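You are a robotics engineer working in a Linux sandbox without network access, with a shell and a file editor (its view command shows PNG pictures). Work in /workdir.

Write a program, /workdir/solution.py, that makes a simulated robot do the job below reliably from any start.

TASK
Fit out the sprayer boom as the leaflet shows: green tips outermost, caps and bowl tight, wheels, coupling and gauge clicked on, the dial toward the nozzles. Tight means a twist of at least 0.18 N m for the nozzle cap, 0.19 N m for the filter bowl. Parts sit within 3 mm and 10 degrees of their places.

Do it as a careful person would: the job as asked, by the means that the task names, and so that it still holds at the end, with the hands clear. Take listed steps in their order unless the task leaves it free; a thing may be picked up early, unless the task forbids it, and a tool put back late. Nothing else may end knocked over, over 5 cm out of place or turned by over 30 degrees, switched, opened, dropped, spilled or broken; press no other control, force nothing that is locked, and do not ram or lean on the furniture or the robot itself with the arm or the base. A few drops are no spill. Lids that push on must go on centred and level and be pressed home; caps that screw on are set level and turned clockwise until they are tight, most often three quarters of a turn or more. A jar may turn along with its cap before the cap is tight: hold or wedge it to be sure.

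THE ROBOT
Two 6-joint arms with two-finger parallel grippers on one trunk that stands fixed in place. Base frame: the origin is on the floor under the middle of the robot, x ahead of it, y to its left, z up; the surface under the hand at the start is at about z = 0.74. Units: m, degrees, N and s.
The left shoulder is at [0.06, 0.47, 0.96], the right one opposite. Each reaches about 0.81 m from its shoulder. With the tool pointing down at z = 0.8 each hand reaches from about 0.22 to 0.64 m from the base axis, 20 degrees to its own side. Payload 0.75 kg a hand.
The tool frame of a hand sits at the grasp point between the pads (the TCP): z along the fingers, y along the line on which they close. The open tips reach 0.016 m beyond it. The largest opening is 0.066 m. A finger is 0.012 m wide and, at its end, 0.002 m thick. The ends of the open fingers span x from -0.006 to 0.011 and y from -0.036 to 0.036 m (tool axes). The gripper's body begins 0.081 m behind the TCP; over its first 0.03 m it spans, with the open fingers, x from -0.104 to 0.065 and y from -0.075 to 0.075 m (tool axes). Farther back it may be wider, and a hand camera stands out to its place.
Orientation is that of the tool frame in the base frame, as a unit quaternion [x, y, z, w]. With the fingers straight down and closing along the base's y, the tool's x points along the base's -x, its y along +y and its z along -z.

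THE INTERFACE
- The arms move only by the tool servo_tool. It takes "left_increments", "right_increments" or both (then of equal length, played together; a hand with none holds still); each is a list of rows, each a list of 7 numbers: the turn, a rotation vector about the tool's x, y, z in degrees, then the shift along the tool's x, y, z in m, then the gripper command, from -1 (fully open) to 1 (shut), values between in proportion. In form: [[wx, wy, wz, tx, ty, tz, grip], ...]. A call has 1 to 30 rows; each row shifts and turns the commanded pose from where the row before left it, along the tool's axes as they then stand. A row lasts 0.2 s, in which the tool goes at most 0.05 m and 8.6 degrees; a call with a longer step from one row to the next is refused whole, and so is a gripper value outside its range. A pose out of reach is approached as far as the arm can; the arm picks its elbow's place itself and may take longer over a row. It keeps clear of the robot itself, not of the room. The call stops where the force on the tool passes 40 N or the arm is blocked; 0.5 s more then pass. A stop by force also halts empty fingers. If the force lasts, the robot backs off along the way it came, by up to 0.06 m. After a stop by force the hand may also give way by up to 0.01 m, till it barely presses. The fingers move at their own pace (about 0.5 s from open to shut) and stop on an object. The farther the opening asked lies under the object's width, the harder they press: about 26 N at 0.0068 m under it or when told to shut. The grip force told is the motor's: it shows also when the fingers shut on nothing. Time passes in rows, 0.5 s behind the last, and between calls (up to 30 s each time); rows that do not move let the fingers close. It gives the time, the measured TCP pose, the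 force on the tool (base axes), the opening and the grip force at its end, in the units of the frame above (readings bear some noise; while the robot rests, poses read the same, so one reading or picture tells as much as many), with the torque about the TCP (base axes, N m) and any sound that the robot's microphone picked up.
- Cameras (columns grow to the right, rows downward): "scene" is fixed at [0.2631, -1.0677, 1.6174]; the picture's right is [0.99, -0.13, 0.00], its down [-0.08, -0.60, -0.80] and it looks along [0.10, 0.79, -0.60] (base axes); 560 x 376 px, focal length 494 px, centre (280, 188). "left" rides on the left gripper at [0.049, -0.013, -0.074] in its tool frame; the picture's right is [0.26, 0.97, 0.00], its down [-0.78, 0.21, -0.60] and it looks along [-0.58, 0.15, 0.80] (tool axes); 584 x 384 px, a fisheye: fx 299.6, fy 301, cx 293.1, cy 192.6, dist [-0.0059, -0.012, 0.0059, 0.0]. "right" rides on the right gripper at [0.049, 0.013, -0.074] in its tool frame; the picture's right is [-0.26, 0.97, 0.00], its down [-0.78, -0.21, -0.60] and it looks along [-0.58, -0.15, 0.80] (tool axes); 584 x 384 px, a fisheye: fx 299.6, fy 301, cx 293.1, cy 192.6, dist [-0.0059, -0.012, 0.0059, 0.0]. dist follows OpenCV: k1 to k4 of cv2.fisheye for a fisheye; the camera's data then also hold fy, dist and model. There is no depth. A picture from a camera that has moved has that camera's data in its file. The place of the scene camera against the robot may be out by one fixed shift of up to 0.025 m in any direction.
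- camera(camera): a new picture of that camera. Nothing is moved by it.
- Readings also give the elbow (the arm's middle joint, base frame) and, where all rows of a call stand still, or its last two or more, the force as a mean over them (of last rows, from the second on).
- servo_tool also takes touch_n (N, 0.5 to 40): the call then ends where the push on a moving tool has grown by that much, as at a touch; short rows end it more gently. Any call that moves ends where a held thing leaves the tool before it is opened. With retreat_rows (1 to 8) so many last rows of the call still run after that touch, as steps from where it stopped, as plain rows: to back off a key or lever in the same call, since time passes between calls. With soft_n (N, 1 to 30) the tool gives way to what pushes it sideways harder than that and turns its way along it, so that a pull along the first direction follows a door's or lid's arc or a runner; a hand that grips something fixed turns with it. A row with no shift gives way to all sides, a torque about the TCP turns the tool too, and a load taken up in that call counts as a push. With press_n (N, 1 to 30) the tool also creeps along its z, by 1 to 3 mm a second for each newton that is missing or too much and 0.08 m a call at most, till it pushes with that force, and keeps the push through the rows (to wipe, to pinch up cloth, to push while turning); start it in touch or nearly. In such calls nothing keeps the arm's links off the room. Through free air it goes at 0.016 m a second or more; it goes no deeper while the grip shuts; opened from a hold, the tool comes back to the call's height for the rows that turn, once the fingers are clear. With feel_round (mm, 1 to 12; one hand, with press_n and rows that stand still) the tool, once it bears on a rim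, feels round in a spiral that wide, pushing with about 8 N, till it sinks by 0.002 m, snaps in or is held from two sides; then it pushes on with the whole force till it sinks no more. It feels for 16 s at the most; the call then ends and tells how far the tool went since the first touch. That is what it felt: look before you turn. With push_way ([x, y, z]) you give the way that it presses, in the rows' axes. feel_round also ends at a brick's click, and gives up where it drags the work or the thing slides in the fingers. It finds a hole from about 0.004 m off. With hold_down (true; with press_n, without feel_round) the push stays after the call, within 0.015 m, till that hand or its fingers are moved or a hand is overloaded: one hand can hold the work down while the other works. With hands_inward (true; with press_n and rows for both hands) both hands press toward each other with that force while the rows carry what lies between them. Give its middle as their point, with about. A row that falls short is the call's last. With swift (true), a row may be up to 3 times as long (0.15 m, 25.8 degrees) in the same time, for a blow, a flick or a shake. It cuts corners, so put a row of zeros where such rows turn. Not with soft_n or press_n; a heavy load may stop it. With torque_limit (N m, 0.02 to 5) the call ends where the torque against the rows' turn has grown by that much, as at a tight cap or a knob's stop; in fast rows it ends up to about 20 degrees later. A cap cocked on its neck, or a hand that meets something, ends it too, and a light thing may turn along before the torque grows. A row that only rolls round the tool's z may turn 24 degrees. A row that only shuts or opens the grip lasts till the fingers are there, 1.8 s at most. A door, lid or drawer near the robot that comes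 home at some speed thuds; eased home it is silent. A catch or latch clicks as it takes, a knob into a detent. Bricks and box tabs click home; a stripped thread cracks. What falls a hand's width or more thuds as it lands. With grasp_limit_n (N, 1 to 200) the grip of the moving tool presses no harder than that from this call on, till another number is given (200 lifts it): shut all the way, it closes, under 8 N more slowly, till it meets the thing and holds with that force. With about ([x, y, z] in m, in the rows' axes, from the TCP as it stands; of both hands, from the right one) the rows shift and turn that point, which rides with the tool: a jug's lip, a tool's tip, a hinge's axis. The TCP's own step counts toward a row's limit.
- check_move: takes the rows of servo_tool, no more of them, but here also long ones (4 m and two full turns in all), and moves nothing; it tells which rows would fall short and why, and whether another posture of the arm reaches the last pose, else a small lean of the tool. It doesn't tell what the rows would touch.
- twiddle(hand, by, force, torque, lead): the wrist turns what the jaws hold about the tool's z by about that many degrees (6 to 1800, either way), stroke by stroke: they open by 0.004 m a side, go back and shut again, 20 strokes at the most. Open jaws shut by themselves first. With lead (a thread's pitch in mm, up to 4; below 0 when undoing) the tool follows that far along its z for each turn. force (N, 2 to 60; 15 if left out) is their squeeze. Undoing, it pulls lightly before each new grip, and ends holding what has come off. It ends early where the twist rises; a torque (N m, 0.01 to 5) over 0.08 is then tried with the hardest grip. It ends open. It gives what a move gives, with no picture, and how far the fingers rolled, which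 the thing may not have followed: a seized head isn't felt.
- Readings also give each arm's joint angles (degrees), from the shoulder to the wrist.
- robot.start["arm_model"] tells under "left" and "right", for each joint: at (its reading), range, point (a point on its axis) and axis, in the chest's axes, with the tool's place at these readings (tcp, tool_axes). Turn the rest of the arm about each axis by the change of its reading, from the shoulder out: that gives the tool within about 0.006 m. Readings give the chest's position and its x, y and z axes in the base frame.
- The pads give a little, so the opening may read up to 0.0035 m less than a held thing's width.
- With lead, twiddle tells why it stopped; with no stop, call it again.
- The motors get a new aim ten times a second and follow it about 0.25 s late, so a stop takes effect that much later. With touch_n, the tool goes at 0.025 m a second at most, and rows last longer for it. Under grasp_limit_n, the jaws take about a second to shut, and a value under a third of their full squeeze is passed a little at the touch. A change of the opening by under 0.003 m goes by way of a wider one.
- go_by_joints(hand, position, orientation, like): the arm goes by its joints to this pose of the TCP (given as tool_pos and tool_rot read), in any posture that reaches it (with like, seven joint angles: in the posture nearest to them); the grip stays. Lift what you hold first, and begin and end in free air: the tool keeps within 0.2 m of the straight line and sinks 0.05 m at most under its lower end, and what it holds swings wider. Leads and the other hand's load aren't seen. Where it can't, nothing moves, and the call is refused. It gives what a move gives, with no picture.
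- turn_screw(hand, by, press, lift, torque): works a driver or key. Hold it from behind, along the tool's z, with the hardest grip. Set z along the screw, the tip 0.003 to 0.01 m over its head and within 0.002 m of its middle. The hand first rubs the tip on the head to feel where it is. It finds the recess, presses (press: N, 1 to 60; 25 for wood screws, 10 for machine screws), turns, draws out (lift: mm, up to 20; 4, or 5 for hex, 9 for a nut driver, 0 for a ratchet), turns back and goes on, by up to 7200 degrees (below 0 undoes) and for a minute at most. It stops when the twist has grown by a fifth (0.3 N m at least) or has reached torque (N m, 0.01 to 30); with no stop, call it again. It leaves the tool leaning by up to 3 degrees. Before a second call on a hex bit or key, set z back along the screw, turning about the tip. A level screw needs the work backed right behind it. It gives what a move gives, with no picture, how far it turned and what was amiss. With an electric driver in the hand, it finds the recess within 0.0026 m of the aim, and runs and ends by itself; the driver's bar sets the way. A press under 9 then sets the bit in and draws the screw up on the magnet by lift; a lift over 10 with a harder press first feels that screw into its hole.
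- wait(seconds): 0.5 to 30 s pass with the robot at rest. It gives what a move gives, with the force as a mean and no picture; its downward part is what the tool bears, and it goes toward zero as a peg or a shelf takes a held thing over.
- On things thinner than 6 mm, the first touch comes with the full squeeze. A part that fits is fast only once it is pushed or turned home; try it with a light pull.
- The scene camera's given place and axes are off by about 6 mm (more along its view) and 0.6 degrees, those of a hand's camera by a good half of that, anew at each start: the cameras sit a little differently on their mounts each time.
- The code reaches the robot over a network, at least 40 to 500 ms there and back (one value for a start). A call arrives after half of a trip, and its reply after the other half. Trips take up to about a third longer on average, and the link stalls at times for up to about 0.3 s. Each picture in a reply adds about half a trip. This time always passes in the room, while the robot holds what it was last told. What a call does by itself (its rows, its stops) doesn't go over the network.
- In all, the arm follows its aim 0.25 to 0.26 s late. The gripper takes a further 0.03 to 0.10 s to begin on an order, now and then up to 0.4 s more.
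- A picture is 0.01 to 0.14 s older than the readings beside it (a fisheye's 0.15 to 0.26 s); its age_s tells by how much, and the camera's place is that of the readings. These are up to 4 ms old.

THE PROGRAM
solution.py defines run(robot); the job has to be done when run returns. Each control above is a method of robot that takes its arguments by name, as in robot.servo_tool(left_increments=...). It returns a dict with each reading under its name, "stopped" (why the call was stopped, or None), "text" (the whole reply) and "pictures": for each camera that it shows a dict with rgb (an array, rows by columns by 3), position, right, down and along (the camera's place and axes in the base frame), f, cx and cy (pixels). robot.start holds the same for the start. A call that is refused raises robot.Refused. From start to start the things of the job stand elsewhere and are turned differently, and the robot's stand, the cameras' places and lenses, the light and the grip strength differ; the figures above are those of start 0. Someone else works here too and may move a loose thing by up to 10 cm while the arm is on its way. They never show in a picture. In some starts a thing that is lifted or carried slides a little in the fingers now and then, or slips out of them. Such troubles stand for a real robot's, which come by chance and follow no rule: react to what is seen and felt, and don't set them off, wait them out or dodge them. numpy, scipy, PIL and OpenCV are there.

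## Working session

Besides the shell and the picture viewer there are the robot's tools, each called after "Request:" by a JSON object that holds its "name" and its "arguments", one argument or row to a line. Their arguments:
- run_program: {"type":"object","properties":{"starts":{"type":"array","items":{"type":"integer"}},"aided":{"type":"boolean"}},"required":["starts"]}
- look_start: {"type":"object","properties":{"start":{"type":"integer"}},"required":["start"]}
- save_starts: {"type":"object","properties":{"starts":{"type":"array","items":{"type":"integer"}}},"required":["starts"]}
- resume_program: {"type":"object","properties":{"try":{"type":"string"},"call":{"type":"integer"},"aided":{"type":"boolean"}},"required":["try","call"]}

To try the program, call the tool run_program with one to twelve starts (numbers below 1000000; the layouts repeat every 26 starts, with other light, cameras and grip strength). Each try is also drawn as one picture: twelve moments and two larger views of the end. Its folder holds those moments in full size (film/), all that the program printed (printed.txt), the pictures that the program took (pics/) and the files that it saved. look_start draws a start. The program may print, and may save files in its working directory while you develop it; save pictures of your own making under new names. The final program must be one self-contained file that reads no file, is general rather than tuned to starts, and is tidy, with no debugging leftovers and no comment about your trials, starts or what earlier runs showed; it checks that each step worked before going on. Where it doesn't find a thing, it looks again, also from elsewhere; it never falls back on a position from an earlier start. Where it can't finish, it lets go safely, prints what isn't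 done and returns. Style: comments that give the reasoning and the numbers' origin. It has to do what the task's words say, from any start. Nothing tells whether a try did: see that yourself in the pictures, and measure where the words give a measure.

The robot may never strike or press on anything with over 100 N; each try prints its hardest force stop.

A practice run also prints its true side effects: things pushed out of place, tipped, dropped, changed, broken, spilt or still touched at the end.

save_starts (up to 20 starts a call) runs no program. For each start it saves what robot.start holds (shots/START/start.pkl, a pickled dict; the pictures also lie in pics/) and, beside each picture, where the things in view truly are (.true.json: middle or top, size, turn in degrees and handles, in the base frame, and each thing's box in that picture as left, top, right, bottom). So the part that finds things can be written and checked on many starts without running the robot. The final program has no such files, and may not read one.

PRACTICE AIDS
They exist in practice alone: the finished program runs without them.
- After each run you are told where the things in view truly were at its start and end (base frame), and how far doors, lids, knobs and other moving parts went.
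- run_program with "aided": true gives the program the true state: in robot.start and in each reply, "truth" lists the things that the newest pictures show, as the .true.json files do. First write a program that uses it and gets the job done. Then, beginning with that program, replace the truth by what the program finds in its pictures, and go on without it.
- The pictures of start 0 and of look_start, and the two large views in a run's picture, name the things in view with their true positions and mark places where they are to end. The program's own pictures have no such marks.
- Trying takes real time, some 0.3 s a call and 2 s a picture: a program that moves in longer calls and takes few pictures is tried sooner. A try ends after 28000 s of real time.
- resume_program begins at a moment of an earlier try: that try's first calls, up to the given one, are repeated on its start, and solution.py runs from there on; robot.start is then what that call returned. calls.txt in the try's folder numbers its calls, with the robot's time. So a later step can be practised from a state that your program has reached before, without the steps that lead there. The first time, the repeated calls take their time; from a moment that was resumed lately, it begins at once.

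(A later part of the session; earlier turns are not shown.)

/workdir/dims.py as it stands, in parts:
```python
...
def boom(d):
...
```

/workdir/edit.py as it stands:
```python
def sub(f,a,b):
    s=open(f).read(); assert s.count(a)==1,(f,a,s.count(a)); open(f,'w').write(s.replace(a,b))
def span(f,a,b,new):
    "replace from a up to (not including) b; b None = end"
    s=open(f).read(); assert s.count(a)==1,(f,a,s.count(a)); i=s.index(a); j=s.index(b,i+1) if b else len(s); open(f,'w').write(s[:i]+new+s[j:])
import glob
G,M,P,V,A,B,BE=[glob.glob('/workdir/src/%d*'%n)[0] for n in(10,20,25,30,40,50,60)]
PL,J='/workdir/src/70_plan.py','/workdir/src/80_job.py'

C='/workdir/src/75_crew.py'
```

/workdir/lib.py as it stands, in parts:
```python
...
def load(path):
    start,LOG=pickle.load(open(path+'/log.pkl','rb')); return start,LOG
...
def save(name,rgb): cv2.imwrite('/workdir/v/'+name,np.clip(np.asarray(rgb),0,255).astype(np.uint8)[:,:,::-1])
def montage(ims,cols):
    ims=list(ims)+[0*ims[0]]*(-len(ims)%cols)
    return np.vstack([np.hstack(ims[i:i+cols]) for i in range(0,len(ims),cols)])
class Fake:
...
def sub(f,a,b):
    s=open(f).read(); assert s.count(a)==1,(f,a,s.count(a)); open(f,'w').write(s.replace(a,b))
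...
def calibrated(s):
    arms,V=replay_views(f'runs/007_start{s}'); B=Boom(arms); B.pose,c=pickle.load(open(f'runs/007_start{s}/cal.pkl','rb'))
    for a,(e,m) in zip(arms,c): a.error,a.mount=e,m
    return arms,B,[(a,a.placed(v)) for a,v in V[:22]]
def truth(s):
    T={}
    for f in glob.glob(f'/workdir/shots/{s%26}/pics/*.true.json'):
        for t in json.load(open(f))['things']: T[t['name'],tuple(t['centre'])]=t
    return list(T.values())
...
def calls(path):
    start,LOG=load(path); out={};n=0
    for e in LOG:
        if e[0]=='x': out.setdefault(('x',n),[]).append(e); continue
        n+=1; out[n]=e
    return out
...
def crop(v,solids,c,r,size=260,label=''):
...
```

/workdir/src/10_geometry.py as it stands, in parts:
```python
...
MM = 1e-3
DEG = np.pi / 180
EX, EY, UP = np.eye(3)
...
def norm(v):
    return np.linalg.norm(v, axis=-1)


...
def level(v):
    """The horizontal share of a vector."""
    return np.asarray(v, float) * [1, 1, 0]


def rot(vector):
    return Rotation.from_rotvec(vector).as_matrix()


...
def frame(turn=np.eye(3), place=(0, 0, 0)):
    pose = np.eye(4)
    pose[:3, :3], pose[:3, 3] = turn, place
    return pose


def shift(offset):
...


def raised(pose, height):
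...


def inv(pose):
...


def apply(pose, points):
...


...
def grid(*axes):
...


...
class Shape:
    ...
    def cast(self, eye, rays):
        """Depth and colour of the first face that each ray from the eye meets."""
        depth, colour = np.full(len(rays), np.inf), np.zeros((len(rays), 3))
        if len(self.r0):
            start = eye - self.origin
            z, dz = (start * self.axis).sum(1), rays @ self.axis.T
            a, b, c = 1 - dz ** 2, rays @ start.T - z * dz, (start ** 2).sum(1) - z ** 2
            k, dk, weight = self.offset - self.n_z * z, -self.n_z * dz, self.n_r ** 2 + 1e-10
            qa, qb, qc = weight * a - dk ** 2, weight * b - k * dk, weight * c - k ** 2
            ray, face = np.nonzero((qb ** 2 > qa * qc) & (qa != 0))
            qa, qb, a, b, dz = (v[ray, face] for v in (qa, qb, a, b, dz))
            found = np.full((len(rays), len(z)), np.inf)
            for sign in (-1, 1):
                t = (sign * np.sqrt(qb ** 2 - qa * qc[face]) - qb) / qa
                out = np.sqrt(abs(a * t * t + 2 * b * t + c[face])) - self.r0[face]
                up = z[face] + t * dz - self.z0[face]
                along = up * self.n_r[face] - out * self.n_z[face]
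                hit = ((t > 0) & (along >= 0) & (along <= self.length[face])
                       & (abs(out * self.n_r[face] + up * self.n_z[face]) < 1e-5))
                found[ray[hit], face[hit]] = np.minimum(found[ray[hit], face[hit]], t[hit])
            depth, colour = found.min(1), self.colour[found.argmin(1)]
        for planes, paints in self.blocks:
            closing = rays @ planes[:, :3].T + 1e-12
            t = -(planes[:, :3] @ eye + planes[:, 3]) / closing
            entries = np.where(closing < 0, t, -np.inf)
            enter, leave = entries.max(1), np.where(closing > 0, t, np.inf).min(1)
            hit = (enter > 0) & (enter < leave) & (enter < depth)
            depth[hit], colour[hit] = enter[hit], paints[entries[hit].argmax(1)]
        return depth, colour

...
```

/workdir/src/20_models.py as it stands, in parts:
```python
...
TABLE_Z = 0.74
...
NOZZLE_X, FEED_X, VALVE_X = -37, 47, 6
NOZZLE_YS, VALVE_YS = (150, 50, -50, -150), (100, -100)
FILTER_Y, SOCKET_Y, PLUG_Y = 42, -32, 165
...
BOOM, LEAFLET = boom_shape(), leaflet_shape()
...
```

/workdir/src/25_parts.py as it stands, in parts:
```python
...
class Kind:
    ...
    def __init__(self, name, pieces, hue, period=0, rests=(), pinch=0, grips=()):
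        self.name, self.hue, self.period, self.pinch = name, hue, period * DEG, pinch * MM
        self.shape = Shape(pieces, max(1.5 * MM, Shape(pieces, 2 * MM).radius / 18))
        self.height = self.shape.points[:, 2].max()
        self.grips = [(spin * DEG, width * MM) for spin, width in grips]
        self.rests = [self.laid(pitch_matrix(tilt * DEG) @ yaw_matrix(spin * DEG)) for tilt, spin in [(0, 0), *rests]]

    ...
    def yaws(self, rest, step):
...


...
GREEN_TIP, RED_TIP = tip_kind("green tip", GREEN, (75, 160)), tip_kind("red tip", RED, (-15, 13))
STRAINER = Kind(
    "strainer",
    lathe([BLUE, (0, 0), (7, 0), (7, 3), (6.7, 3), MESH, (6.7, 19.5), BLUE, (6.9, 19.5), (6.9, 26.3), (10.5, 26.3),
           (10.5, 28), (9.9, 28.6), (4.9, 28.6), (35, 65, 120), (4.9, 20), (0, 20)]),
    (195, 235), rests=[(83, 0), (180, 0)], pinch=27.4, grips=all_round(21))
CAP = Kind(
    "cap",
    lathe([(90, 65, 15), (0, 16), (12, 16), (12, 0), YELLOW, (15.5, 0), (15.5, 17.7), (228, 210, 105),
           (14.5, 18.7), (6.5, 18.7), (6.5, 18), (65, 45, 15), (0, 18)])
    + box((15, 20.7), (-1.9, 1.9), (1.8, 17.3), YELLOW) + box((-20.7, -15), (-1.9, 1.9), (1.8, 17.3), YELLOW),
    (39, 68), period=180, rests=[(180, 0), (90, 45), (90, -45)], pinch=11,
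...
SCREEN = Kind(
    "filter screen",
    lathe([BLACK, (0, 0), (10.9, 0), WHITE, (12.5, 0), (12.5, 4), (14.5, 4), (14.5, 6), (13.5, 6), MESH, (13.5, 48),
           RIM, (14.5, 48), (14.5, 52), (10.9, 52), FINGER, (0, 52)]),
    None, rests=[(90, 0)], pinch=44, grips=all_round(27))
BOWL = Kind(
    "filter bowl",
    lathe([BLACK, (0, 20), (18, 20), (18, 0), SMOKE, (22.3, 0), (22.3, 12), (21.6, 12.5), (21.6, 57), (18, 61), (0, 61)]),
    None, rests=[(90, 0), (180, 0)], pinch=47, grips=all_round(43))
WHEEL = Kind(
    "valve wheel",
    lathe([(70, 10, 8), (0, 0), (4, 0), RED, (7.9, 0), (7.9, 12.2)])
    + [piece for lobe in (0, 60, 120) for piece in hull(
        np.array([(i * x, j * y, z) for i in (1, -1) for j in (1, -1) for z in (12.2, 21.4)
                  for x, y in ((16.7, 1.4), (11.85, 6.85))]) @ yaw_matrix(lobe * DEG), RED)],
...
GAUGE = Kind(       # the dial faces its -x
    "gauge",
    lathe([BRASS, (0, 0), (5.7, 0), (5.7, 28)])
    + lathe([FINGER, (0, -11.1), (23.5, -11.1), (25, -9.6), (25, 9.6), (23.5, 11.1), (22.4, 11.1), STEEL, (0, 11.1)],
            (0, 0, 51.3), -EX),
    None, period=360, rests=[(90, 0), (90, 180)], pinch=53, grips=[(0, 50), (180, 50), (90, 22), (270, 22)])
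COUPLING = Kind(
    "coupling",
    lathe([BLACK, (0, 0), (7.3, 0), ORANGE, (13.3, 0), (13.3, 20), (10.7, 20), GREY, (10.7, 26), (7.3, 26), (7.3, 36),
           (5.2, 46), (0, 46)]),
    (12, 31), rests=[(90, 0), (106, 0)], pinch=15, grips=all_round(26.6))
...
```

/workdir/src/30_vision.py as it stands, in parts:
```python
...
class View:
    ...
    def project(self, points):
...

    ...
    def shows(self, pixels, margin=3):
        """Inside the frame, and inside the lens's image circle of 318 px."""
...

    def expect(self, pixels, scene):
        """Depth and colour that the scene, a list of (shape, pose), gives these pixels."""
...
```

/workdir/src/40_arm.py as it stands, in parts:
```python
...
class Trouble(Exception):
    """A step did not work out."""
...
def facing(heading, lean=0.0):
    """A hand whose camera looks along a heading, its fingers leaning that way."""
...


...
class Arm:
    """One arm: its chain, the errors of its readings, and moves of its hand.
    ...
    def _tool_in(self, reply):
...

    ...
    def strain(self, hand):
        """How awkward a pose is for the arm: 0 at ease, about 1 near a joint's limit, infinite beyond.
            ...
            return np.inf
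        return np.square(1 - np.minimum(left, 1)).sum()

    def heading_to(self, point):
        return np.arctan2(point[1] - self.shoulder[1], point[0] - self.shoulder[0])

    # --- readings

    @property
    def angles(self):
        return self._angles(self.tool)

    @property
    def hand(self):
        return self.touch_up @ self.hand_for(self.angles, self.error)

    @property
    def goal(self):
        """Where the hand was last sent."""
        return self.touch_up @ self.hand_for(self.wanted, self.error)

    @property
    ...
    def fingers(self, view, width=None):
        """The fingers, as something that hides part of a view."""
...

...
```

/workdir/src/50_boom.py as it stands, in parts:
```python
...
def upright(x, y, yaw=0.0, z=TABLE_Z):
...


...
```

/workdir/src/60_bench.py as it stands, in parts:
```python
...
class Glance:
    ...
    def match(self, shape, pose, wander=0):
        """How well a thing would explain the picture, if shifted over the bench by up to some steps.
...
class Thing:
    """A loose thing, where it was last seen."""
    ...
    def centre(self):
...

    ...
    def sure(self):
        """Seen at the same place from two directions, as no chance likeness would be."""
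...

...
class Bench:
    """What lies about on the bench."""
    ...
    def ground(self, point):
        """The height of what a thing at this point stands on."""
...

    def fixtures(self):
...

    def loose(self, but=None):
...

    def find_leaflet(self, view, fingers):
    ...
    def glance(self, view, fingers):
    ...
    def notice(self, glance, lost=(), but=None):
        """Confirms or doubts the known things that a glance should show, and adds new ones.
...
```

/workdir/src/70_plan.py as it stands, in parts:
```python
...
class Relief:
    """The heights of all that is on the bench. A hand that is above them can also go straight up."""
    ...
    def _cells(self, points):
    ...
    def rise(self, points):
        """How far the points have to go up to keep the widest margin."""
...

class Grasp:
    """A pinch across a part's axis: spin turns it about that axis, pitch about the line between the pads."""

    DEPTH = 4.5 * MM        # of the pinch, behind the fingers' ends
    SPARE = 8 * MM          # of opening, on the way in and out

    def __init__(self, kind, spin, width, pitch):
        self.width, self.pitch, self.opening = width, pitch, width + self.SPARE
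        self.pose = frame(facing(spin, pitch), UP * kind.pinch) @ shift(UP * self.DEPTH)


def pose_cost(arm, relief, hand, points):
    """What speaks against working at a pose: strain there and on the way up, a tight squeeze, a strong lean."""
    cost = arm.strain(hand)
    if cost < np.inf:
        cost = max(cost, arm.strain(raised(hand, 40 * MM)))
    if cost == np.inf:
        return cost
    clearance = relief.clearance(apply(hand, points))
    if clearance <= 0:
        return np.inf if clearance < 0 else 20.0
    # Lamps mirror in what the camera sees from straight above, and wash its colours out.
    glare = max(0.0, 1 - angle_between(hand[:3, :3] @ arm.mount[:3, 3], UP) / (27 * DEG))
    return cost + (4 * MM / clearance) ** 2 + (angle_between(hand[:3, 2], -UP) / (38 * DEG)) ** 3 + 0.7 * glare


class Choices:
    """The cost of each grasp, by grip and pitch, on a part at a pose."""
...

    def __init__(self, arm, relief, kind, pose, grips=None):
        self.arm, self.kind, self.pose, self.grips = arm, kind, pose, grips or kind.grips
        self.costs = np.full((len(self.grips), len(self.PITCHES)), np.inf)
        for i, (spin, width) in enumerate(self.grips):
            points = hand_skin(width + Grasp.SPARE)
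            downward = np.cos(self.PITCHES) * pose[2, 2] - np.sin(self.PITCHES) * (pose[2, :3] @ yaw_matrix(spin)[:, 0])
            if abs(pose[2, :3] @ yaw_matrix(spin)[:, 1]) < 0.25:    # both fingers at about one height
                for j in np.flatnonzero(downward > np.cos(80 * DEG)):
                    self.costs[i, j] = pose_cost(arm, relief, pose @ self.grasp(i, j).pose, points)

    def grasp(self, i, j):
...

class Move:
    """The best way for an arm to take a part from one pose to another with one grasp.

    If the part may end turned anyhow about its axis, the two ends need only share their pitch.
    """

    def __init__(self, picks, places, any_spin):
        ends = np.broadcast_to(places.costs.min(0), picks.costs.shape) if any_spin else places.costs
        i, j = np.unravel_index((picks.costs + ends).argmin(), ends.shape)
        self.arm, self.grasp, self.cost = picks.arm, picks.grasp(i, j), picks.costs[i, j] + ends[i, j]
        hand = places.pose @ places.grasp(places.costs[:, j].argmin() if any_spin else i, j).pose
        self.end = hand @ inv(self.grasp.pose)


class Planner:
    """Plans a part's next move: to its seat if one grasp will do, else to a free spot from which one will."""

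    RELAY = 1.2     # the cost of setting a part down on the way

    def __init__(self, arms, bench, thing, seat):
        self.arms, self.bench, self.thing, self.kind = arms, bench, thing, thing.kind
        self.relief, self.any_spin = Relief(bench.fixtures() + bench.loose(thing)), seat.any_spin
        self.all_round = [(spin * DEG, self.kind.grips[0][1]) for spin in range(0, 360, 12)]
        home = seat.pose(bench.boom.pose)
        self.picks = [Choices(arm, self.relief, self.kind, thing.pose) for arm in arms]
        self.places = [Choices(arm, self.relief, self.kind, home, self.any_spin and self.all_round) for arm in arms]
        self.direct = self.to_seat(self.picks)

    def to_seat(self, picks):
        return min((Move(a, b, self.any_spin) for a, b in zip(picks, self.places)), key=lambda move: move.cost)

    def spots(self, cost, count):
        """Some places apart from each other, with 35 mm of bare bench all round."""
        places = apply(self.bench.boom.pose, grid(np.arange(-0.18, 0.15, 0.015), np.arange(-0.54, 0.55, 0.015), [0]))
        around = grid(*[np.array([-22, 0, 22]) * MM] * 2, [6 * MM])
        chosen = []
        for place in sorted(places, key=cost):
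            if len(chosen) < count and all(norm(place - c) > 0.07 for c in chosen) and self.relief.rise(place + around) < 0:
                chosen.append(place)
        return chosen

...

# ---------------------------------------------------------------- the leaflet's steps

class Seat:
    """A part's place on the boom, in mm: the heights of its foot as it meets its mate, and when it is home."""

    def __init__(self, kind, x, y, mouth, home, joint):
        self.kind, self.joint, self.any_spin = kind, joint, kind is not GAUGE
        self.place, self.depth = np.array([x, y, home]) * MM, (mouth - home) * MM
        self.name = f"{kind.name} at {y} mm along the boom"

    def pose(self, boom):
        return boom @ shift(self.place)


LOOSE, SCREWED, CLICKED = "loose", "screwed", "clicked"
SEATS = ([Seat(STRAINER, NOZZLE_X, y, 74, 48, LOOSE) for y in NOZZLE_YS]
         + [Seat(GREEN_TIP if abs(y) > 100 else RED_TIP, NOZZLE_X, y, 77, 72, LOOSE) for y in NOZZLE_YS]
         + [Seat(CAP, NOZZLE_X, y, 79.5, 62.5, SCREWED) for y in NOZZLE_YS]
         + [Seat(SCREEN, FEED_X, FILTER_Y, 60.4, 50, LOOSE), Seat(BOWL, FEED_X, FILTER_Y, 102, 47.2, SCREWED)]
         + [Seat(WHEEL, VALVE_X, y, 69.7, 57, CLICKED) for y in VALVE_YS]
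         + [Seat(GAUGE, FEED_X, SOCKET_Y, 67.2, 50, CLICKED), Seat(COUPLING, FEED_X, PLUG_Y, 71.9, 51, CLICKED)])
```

```bash
cd /workdir && export OMP_NUM_THREADS=1
python3 - <<'E'
from edit import *
span(PL,'class Grasp:','def pose_cost','''class Grasp:
    """A pinch across a part's axis: spin turns it about that axis, pitch about the line between the pads."""

    SPARE = 8 * MM          # of opening, on the way in and out

    def __init__(self, kind, spin, width, pitch):
        self.width, self.pitch, self.opening = width, pitch, width + self.SPARE
        depth = 4.5 * MM if abs(pitch) < 50 * DEG else 3.2 * MM     # a lying part leaves less room under the pinch
        self.pose = frame(facing(spin, pitch), UP * kind.pinch) @ shift(UP * depth)


''')
span(PL,'class Move:','# ---------------------------------------------------------------- the leaflet','''class Move:
    """The best way for an arm to take a part from one pose to another with one grasp.

    If the part may end turned anyhow about its axis, the two ends need only share their pitch.
    """

    def __init__(self, picks, places, any_spin):
        costs = picks.costs + (places.costs.min(0) if any_spin else places.costs)
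        i, j = np.unravel_index(costs.argmin(), costs.shape)
        self.arm, self.grasp, self.cost = picks.arm, picks.grasp(i, j), costs[i, j]
        hand = places.pose @ places.grasp(places.costs[:, j].argmin() if any_spin else i, j).pose
        self.end = hand @ inv(self.grasp.pose)


def free_spots(bench, relief, cost, count):
    """The cheapest places apart from each other, with 35 mm of bare bench all round."""
    places = apply(bench.boom.pose, grid(np.arange(-0.165, 0.15, 0.015), np.arange(-0.54, 0.55, 0.015), [0]))
    around = grid(*[np.array([-22, 0, 22]) * MM] * 2, [6 * MM])
    chosen = []
    for place in sorted(places, key=cost):
        if len(chosen) < count and all(norm(place - c) > 0.07 for c in chosen) and relief.rise(place + around) < 0:
            chosen.append(place)
    return chosen


class Planner:
    """Plans a part's next move: to its seat if one grasp will do, else to a free spot on the way there.

    Setting a part down lets the other hand take over, and lets a fallen part be stood up in stages.
    """

    RELAY = 1.5     # the cost of setting a part down
    STAGES = 4

    def __init__(self, arms, bench, thing, seat):
        self.arms, self.bench, self.thing, self.kind = arms, bench, thing, thing.kind
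        self.relief, self.any_spin = Relief(bench.fixtures() + bench.loose(thing)), seat.any_spin
        grips = [(spin * DEG, self.kind.grips[0][1]) for spin in range(0, 360, 12)] if self.any_spin else None
        self.picks = self.choices(thing.pose)
        self.places = [Choices(arm, self.relief, self.kind, seat.pose(bench.boom.pose), grips, seat.overtravel) for arm in arms]
        if seat.joint == SCREWED:       # the hand needs room to turn: 24 degrees either way, better 48
            for places in self.places:
                turned = np.array([np.roll(places.costs, steps, 0) for steps in range(-4, 5)])
                places.costs = (turned[2:7].max(0) + np.minimum(turned, 12).mean(0)) / 2
        self.direct = min((Move(a, b, self.any_spin) for a, b in zip(self.picks, self.places)), key=lambda move: move.cost)

    def choices(self, pose):
        return [Choices(arm, self.relief, self.kind, pose) for arm in self.arms]

    def stations(self, rests):
        """Both hands' choices on the part, resting in these ways between the arms or near where it is."""
        def reaches(place):
            return np.array([norm(place - arm.shoulder) for arm in self.arms])

        spots = free_spots(self.bench, self.relief, lambda place: reaches(place).max() + max(0, 0.32 - place[0]), 3)
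        spots += free_spots(self.bench, self.relief, lambda place: norm(place - self.thing.centre) + abs(reaches(place) - 0.5).min(), 2)
        return [self.choices(upright(*spot[:2], yaw) @ rest)
                for spot in spots for rest in rests for yaw in self.kind.yaws(rest, 45 * DEG)]

    def relay(self, stations):
        """Total cost and first move of the best way by some of these stations."""
        leaving = np.array([[choices.costs for choices in station] for station in stations])     # station, arm, grip, pitch
        arriving = leaving.min(2, keepdims=True) if self.kind.round else leaving
        onward = np.array([places.costs.min(0, keepdims=True) if self.any_spin else places.costs for places in self.places])
        for _ in range(self.STAGES):
            remaining = self.RELAY + (leaving + onward).min((1, 2, 3), keepdims=True)
            onward = np.minimum(onward, (arriving + remaining).min(0))
        moves = [(rest, Move(a, b, self.kind.round))
                 for rest, station in zip(remaining.flat, stations) for a, b in zip(self.picks, station)]
        return min(((rest + move.cost, move) for rest, move in moves), key=lambda way: way[0])

    def best(self):
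        """The next move, and whether it ends at the seat."""
        cost, move, stations = self.direct.cost, self.direct, []
        for good_enough, rests in ((self.RELAY + 1, self.kind.rests[:1]), (6, self.kind.rests[1:] * (not self.thing.standing))):
            if cost > good_enough and rests:
                stations += self.stations([rest for rest in rests if rest[2, 2] > -0.9])
                cost, move = min((cost, move), self.relay(stations), key=lambda way: way[0])
        if cost == np.inf:
            raise Trouble(f"no hand gets at the {self.kind.name}")
        return move, move is self.direct


''')
sub(PL,'def pose_cost(arm, relief, hand, points):\n    """What speaks against working at a pose: strain there and on the way up, a tight squeeze, a strong lean."""\n    cost = arm.strain(hand)',
 'def pose_cost(arm, relief, hand, points, overtravel=0.0):\n    """What speaks against working at a pose: strain there and on the way up, a tight squeeze, a strong lean."""\n    cost = arm.strain(raised(hand, -overtravel))')
sub(PL,'kind, pose, grips=None):','kind, pose, grips=None, overtravel=0.0):')
sub(PL,'pose @ self.grasp(i, j).pose, points)','pose @ self.grasp(i, j).pose, points, overtravel)')
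span(PL,'class Seat:',None,'''LOOSE, SCREWED, CLICKED = "loose", "screwed", "clicked"


class Seat:
    """A part's place on the boom, in mm, with the heights of its foot as it meets its mate,
    when it has slid on as far as its weight takes it, and when it is home."""

    def __init__(self, kind, x, y, joint, mouth, slid, home):
        self.kind, self.joint, self.any_spin = kind, joint, kind is not GAUGE
        self.place, self.depth, self.proud = np.array([x, y, home]) * MM, (mouth - home) * MM, (slid - home) * MM
        self.overtravel = 15 * MM if joint == CLICKED else 0.0      # the soft arm presses by being aimed lower
        self.name = f"{kind.name} at {y} mm along the boom"

    def pose(self, boom):
        return boom @ shift(self.place)


SEATS = ([Seat(STRAINER, NOZZLE_X, y, LOOSE, 74, 48, 48) for y in NOZZLE_YS]
         + [Seat(GREEN_TIP if abs(y) > 100 else RED_TIP, NOZZLE_X, y, LOOSE, 77, 72, 72) for y in NOZZLE_YS]
         + [Seat(CAP, NOZZLE_X, y, SCREWED, 79.5, 66, 64) for y in NOZZLE_YS]
         + [Seat(SCREEN, FEED_X, FILTER_Y, LOOSE, 60.4, 48, 48), Seat(BOWL, FEED_X, FILTER_Y, SCREWED, 100, 54, 48)]
         + [Seat(WHEEL, VALVE_X, y, CLICKED, 69.7, 59.5, 57) for y in VALVE_YS]
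         + [Seat(GAUGE, FEED_X, SOCKET_Y, CLICKED, 67.2, 51.5, 50), Seat(COUPLING, FEED_X, PLUG_Y, CLICKED, 71.9, 60, 52)])
''')
sub(P,"        self.rests = [self.laid","        self.round = len(grips) > 20\n        self.rests = [self.laid")
sub(BE,"    @property\n    def sure(self):","    @property\n    def standing(self):\n        return self.pose[2, 2] > 0.97\n\n    @property\n    def sure(self):")
E
cat > b13.py <<'E'
from lib import *
K={k.name:k for k in Bench.KINDS}
def world(s):
    arms,B,V=calibrated(s); be=Bench(B); T=truth(s); f=f'runs/007_start{s}/things.pkl'
    if not os.path.exists(f):
        for i in (2,13,3,14):
            if be.leaflet_edges<60: be.find_leaflet(V[i][1],V[i][0].fingers(V[i][1]))
        for vi,(a,v) in enumerate(V): be.notice(be.glance(v,a.fingers(v)))
        for th in be.things:
          if any(t['tilt']>50 and norm(t['centre']-th.centre)<.02 for t in T):
            G=[be.glance(v,a.fingers(v)) for a,v in V if v.shows(v.project(th.centre),20)]
            th.pose=max((upright(*th.centre[:2],y*DEG,be.ground(th.centre))@th.kind.rests[1] for y in range(0,360,10)),key=lambda p:sum(g.match(th.kind.shape,p,4)[0] for g in G))
        pickle.dump(([p for _,p in be.leaflet],[(t.kind.name,t.pose) for t in be.things]),open(f,'wb'))
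    l,t=pickle.load(open(f,'rb')); be.leaflet=[(LEAFLET,p) for p in l]; be.things=[Thing(K[n],p) for n,p in t]
    return arms,B,be,V
if __name__=='__main__':
  for s in map(int,sys.argv[1:]):
    arms,B,be,V=world(s); t0=time.time(); o=[]
    for seat in SEATS:
        th=max((t for t in be.things if t.kind is seat.kind),key=lambda t:t.centre[1],default=None)
        if th is None: o.append('NONE '+seat.name); continue
        if not th.standing: o.append('LYING%s%s'%(th.pose[:3,2],(apply(inv(B.pose),th.centre)/MM).round()))
        for i in range(5):
            try: m,d=Planner(arms,be,th,seat).best()
            except Trouble: o.append('FAIL '+seat.name+str((apply(inv(B.pose),th.centre)/MM).round())); break
            if not d or m.cost>2.5 or i: o.append('%s%s %s %.1f p%d'%(th.kind.name[:3],'' if d else '-R%d'%(np.arccos(m.end[2,2]*.99999)/DEG),m.arm.side[0],m.cost,m.grasp.pitch/DEG))
            th.pose=m.end
            if d: break
        be.things.remove(th); th.pose=seat.pose(B.pose); be.fitted.append(th)
    print(s,round(time.time()-t0),'s',' | '.join(o))
E
(python3 b13.py 1 2 4 5 > o1.txt 2>&1 &  python3 b13.py 12 17 18 25 > o2.txt 2>&1; wait); cat o1.txt o2.txt
```

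```text
1 42 s str-R0 l 1.0 p24 | str r 0.6 p0 | gre l 3.4 p42 | LYING[-0.83 -0.48 -0.29][-55. 217.   9.] | red-R106 l 2.0 p-104 | red-R39 l 2.6 p-83 | red l 0.8 p24 | red r 4.2 p-36 | gre r 7.7 p24 | cap-R0 l 3.7 p42 | cap r 0.5 p0 | cou-R0 r 0.2 p0 | cou l 0.4 p12
2 18 s str l 3.1 p36 | fil-R0 r 0.2 p0 | fil l 0.6 p18 | val r 4.2 p42 | cou-R0 r 0.2 p0 | cou l 0.3 p0
4 23 s str r 6.1 p48 | FAIL red tip at 50 mm along the boom[ 77. 129.  21.] | FAIL red tip at -50 mm along the boom[-3. 75. 21.] | gre-R0 l 1.5 p29 | gre r 0.2 p0 | cou-R0 r 0.2 p0 | cou l 0.4 p12
5 28 s str l 5.8 p48 | LYING[ 0.83  0.48 -0.29][ 25. 306.   9.] | FAIL green tip at 150 mm along the boom[ 25. 306.   9.] | cap-R0 l 0.2 p0 | cap r 0.5 p0 | fil-R0 r 0.2 p0 | fil l 0.4 p18 | fil-R0 r 0.2 p0 | fil l 0.6 p18 | gau r 2.6 p29
12 24 s str-R0 l 6.3 p48 | str r 0.9 p6 | red-R0 l 20.2 p18 | red r 0.2 p6 | LYING[ 0.83  0.48 -0.29][101.  95.   9.] | FAIL green tip at -150 mm along the boom[101.  95.   9.] | NONE cap at -150 mm along the boom | gau-R0 r 3.1 p-36 | gau r 0.3 p12 | cou-R0 r 0.2 p6 | cou l 0.4 p12
17 16 s val-R0 r 2.1 p36 | val l 0.2 p0 | gau-R0 r 0.2 p6 | gau l 0.5 p18 | FAIL coupling at 165 mm along the boom[ 98. -68.  23.]
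18 37 s str-R0 l 0.5 p18 | str r 0.3 p0 | str r 5.6 p42 | LYING[ 0.94 -0.17 -0.29][ 13. 252.   9.] | red-R106 l 0.4 p111 | red-R39 r 2.6 p-83 | red r 0.8 p29 | gre r 2.8 p24 | cap-R0 l 0.3 p6 | cap r 0.5 p0 | cap-R0 l 0.3 p6 | cap r 0.5 p0
25 19 s fil-R0 r 0.2 p6 | fil l 0.2 p6 | fil-R0 r 0.2 p6 | fil l 0.3 p6 | cou-R0 r 0.3 p12 | cou l 0.3 p6
```

```bash
cd /workdir && export OMP_NUM_THREADS=1 && cat > c4.py <<'E'
from b13 import *
ims=[];maps=[]
for s,at in ((4,(77,129)),(4,(-3,75)),(5,(25,306)),(12,(101,95)),(17,(98,-68))):
    arms,B,be,V=world(s); c=apply(B.pose,np.r_[at,15]*MM)
    a,v=min((x for x in V if x[1].shows(x[1].project(c),50) and np.isinf(x[1].expect(x[1].project(c)[None],[x[0].fingers(x[1])])[0][0])),key=lambda x:norm(x[1].eye-c)+norm(level(x[1].eye-c)))
    ims.append(crop(v,[],c,.2,280,str(s)))
    R=Relief(be.fixtures()+be.loose()); i,j=R._cells(c); H=R.maps[i-66:i+67,j-66:j+67,0][::-1,::-1]
    maps.append(cv2.resize(cv2.applyColorMap(np.uint8(np.clip((H-TABLE_Z)/.08,0,1)*255),cv2.COLORMAP_TURBO)[...,::-1],(280,280),interpolation=cv2.INTER_NEAREST))
    print(s,B.pose[:2,3],c,[norm(level(c-a.shoulder)).round(3) for a in arms])
save('a.png',montage(ims+maps,5))
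E
python3 c4.py
```

```text
4 [ 0.48 -0.08] [0.55 0.05 0.76] [np.float64(0.645), np.float64(0.718)]
4 [ 0.48 -0.08] [ 0.47 -0.    0.76] [np.float64(0.627), np.float64(0.624)]
5 [0.47 0.02] [0.49 0.33 0.76] [np.float64(0.457), np.float64(0.907)]
12 [ 0.47 -0.08] [0.57 0.01 0.76] [np.float64(0.687), np.float64(0.706)]
17 [0.47 0.12] [0.57 0.05 0.76] [np.float64(0.659), np.float64(0.727)]
```

View /workdir/v/a.png

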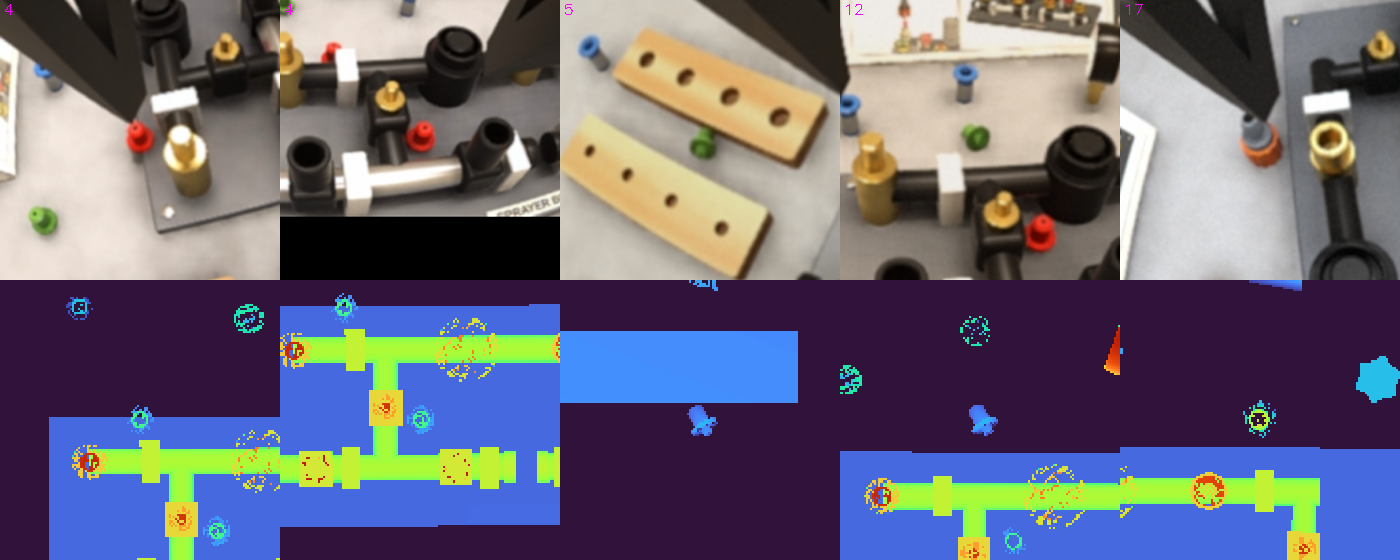

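```bash
cd /workdir && export OMP_NUM_THREADS=1 && python3 - <<'E'
from edit import *
sub(G,"np.nonzero((qb ** 2 > qa * qc) & (qa != 0))","np.nonzero((qb ** 2 * (1 + 1e-12) > qa * qc) & (qa != 0))")
sub(G,"np.sqrt(qb ** 2 - qa * qc[face])","np.sqrt(abs(qb ** 2 - qa * qc[face]))")
E
cat > c2.py <<'E'
from lib import *
C=calls('runs/011_start25'); start,_=load('runs/011_start25'); h='left'; a=Arm(Fake(start),h); aim=a.tool; k=0
for n,e in C.items():
    if not isinstance(n,int) or e[0]!='servo_tool' or h+'_increments' not in e[1]: continue
    if n<=253: aim=a.tool
    for row in e[1][h+'_increments']: aim=aim@frame(rot(np.multiply(row[:3],DEG)),row[3:6])
    a.tool=a._tool_in(e[2])
    if n>=252 and k<16:
        k+=1; print(n,'tcp',a.tool[:3,3]*1e3//1,'z',a.tool[:3,2],'x',a.tool[:3,0],'aim-tool',((aim-a.tool)[:3,3]/MM).round(),[l[60:150] for l in e[2]['text'].split('\n') if 'reach' in l])
E
python3 c2.py
```

```text
254 tcp [198.  67. 849.] z [ 0.07 -0.02 -1.  ] x [-0.45  0.89 -0.05] aim-tool [-8. -6. -8.] ["w 25 (row 25: the arm would meet the robot's body; short by 0.005 m and 0.0 degrees)"]
256 tcp [200.  63. 848.] z [ 0.08 -0.02 -1.  ] x [-0.49  0.87 -0.05] aim-tool [ 24. -85. -26.] ["w 4 (row 4: the arm would meet the robot's body; short by 0.006 m and 3.0 degrees)"]
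257 tcp [232. 127. 927.] z [ 0.05  0.07 -1.  ] x [0.27 0.96 0.08] aim-tool [-36. -67. -31.] []
258 tcp [232. 128. 927.] z [ 0.05  0.07 -1.  ] x [0.27 0.96 0.08] aim-tool [-36. -67. -31.] []
259 tcp [223. 140. 884.] z [ 0.03  0.06 -1.  ] x [0.32 0.94 0.07] aim-tool [-41. -83. -39.] []
260 tcp [303. 163. 967.] z [ 0.07  0.16 -0.98] x [0.89 0.43 0.13] aim-tool [-82. -25. -38.] []
261 tcp [303. 163. 968.] z [ 0.07  0.16 -0.98] x [0.89 0.43 0.13] aim-tool [-82. -25. -38.] []
262 tcp [242.  89. 881.] z [ 0.03  0.06 -1.  ] x [-0.03  1.    0.05] aim-tool [-11. -58. -35.] []
263 tcp [281. 112. 954.] z [ 0.05  0.16 -0.99] x [0.68 0.71 0.15] aim-tool [-41. -27. -25.] []
264 tcp [282. 112. 954.] z [ 0.05  0.16 -0.99] x [0.68 0.71 0.15] aim-tool [-41. -27. -26.] []
265 tcp [245.  89. 879.] z [ 0.03  0.06 -1.  ] x [-0.03  1.    0.06] aim-tool [-13. -59. -32.] []
266 tcp [283. 110. 950.] z [ 0.06  0.17 -0.98] x [0.68 0.72 0.16] aim-tool [-40. -24. -24.] []
267 tcp [283. 110. 951.] z [ 0.06  0.17 -0.98] x [0.68 0.72 0.16] aim-tool [-40. -23. -24.] []
268 tcp [ 500.  152. 1013.] z [ 0.06  0.13 -0.99] x [0.2  0.97 0.14] aim-tool [-210.  411.   -4.] ['w 10 (row 10: the arm is stretched; short by 0.021 m and 3.0 degrees)']
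269 tcp [ 200.   53. 1017.] z [ 0.09  0.16 -0.98] x [0.98 0.18 0.12] aim-tool [233. 226.  18.] []
270 tcp [ 80.  44. 970.] z [ 0.27  0.26 -0.93] x [ 0.9  -0.41  0.15] aim-tool [389. 120.  18.] []
```

View /workdir/runs/011_start3/film/11_848s.png

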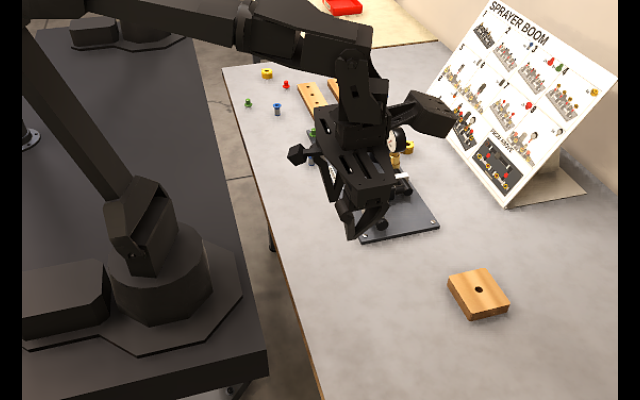

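```bash
cd /workdir && export OMP_NUM_THREADS=1 && cat >> c2.py <<'E'
    if 'out of reach' in e[2]['text']: aim=a.tool
E
python3 c2.py | sed -E 's/tcp.*aim-tool//' | cut -c1-90 | tr '\n' ' '
```

```text
254  [-8. -6. -8.] ["w 25 (row 25: the arm would meet the robot's body; short by 0.005 m a 256  [ 33. -79. -17.] ["w 4 (row 4: the arm would meet the robot's body; short by 0.006 m  257  [5. 5. 5.] [] 258  [5. 4. 5.] [] 259  [ 2.  5. -2.] [] 260  [6. 2. 4.] [] 261  [6. 2. 3.] [] 262  [-1.  3. -4.] [] 263  [ 5.  2. 10.] [] 264  [4. 2. 9.] [] 265  [-2.  2. -2.] [] 266  [ 5.  3. 11.] [] 267  [ 5.  4. 10.] [] 268  [155. 254.  72.] ['w 10 (row 10: the arm is stretched; short by 0.021 m and 3.0 degre 269  [-1. -2. 10.] [] 270  [-2. -2. 10.] [] 
```

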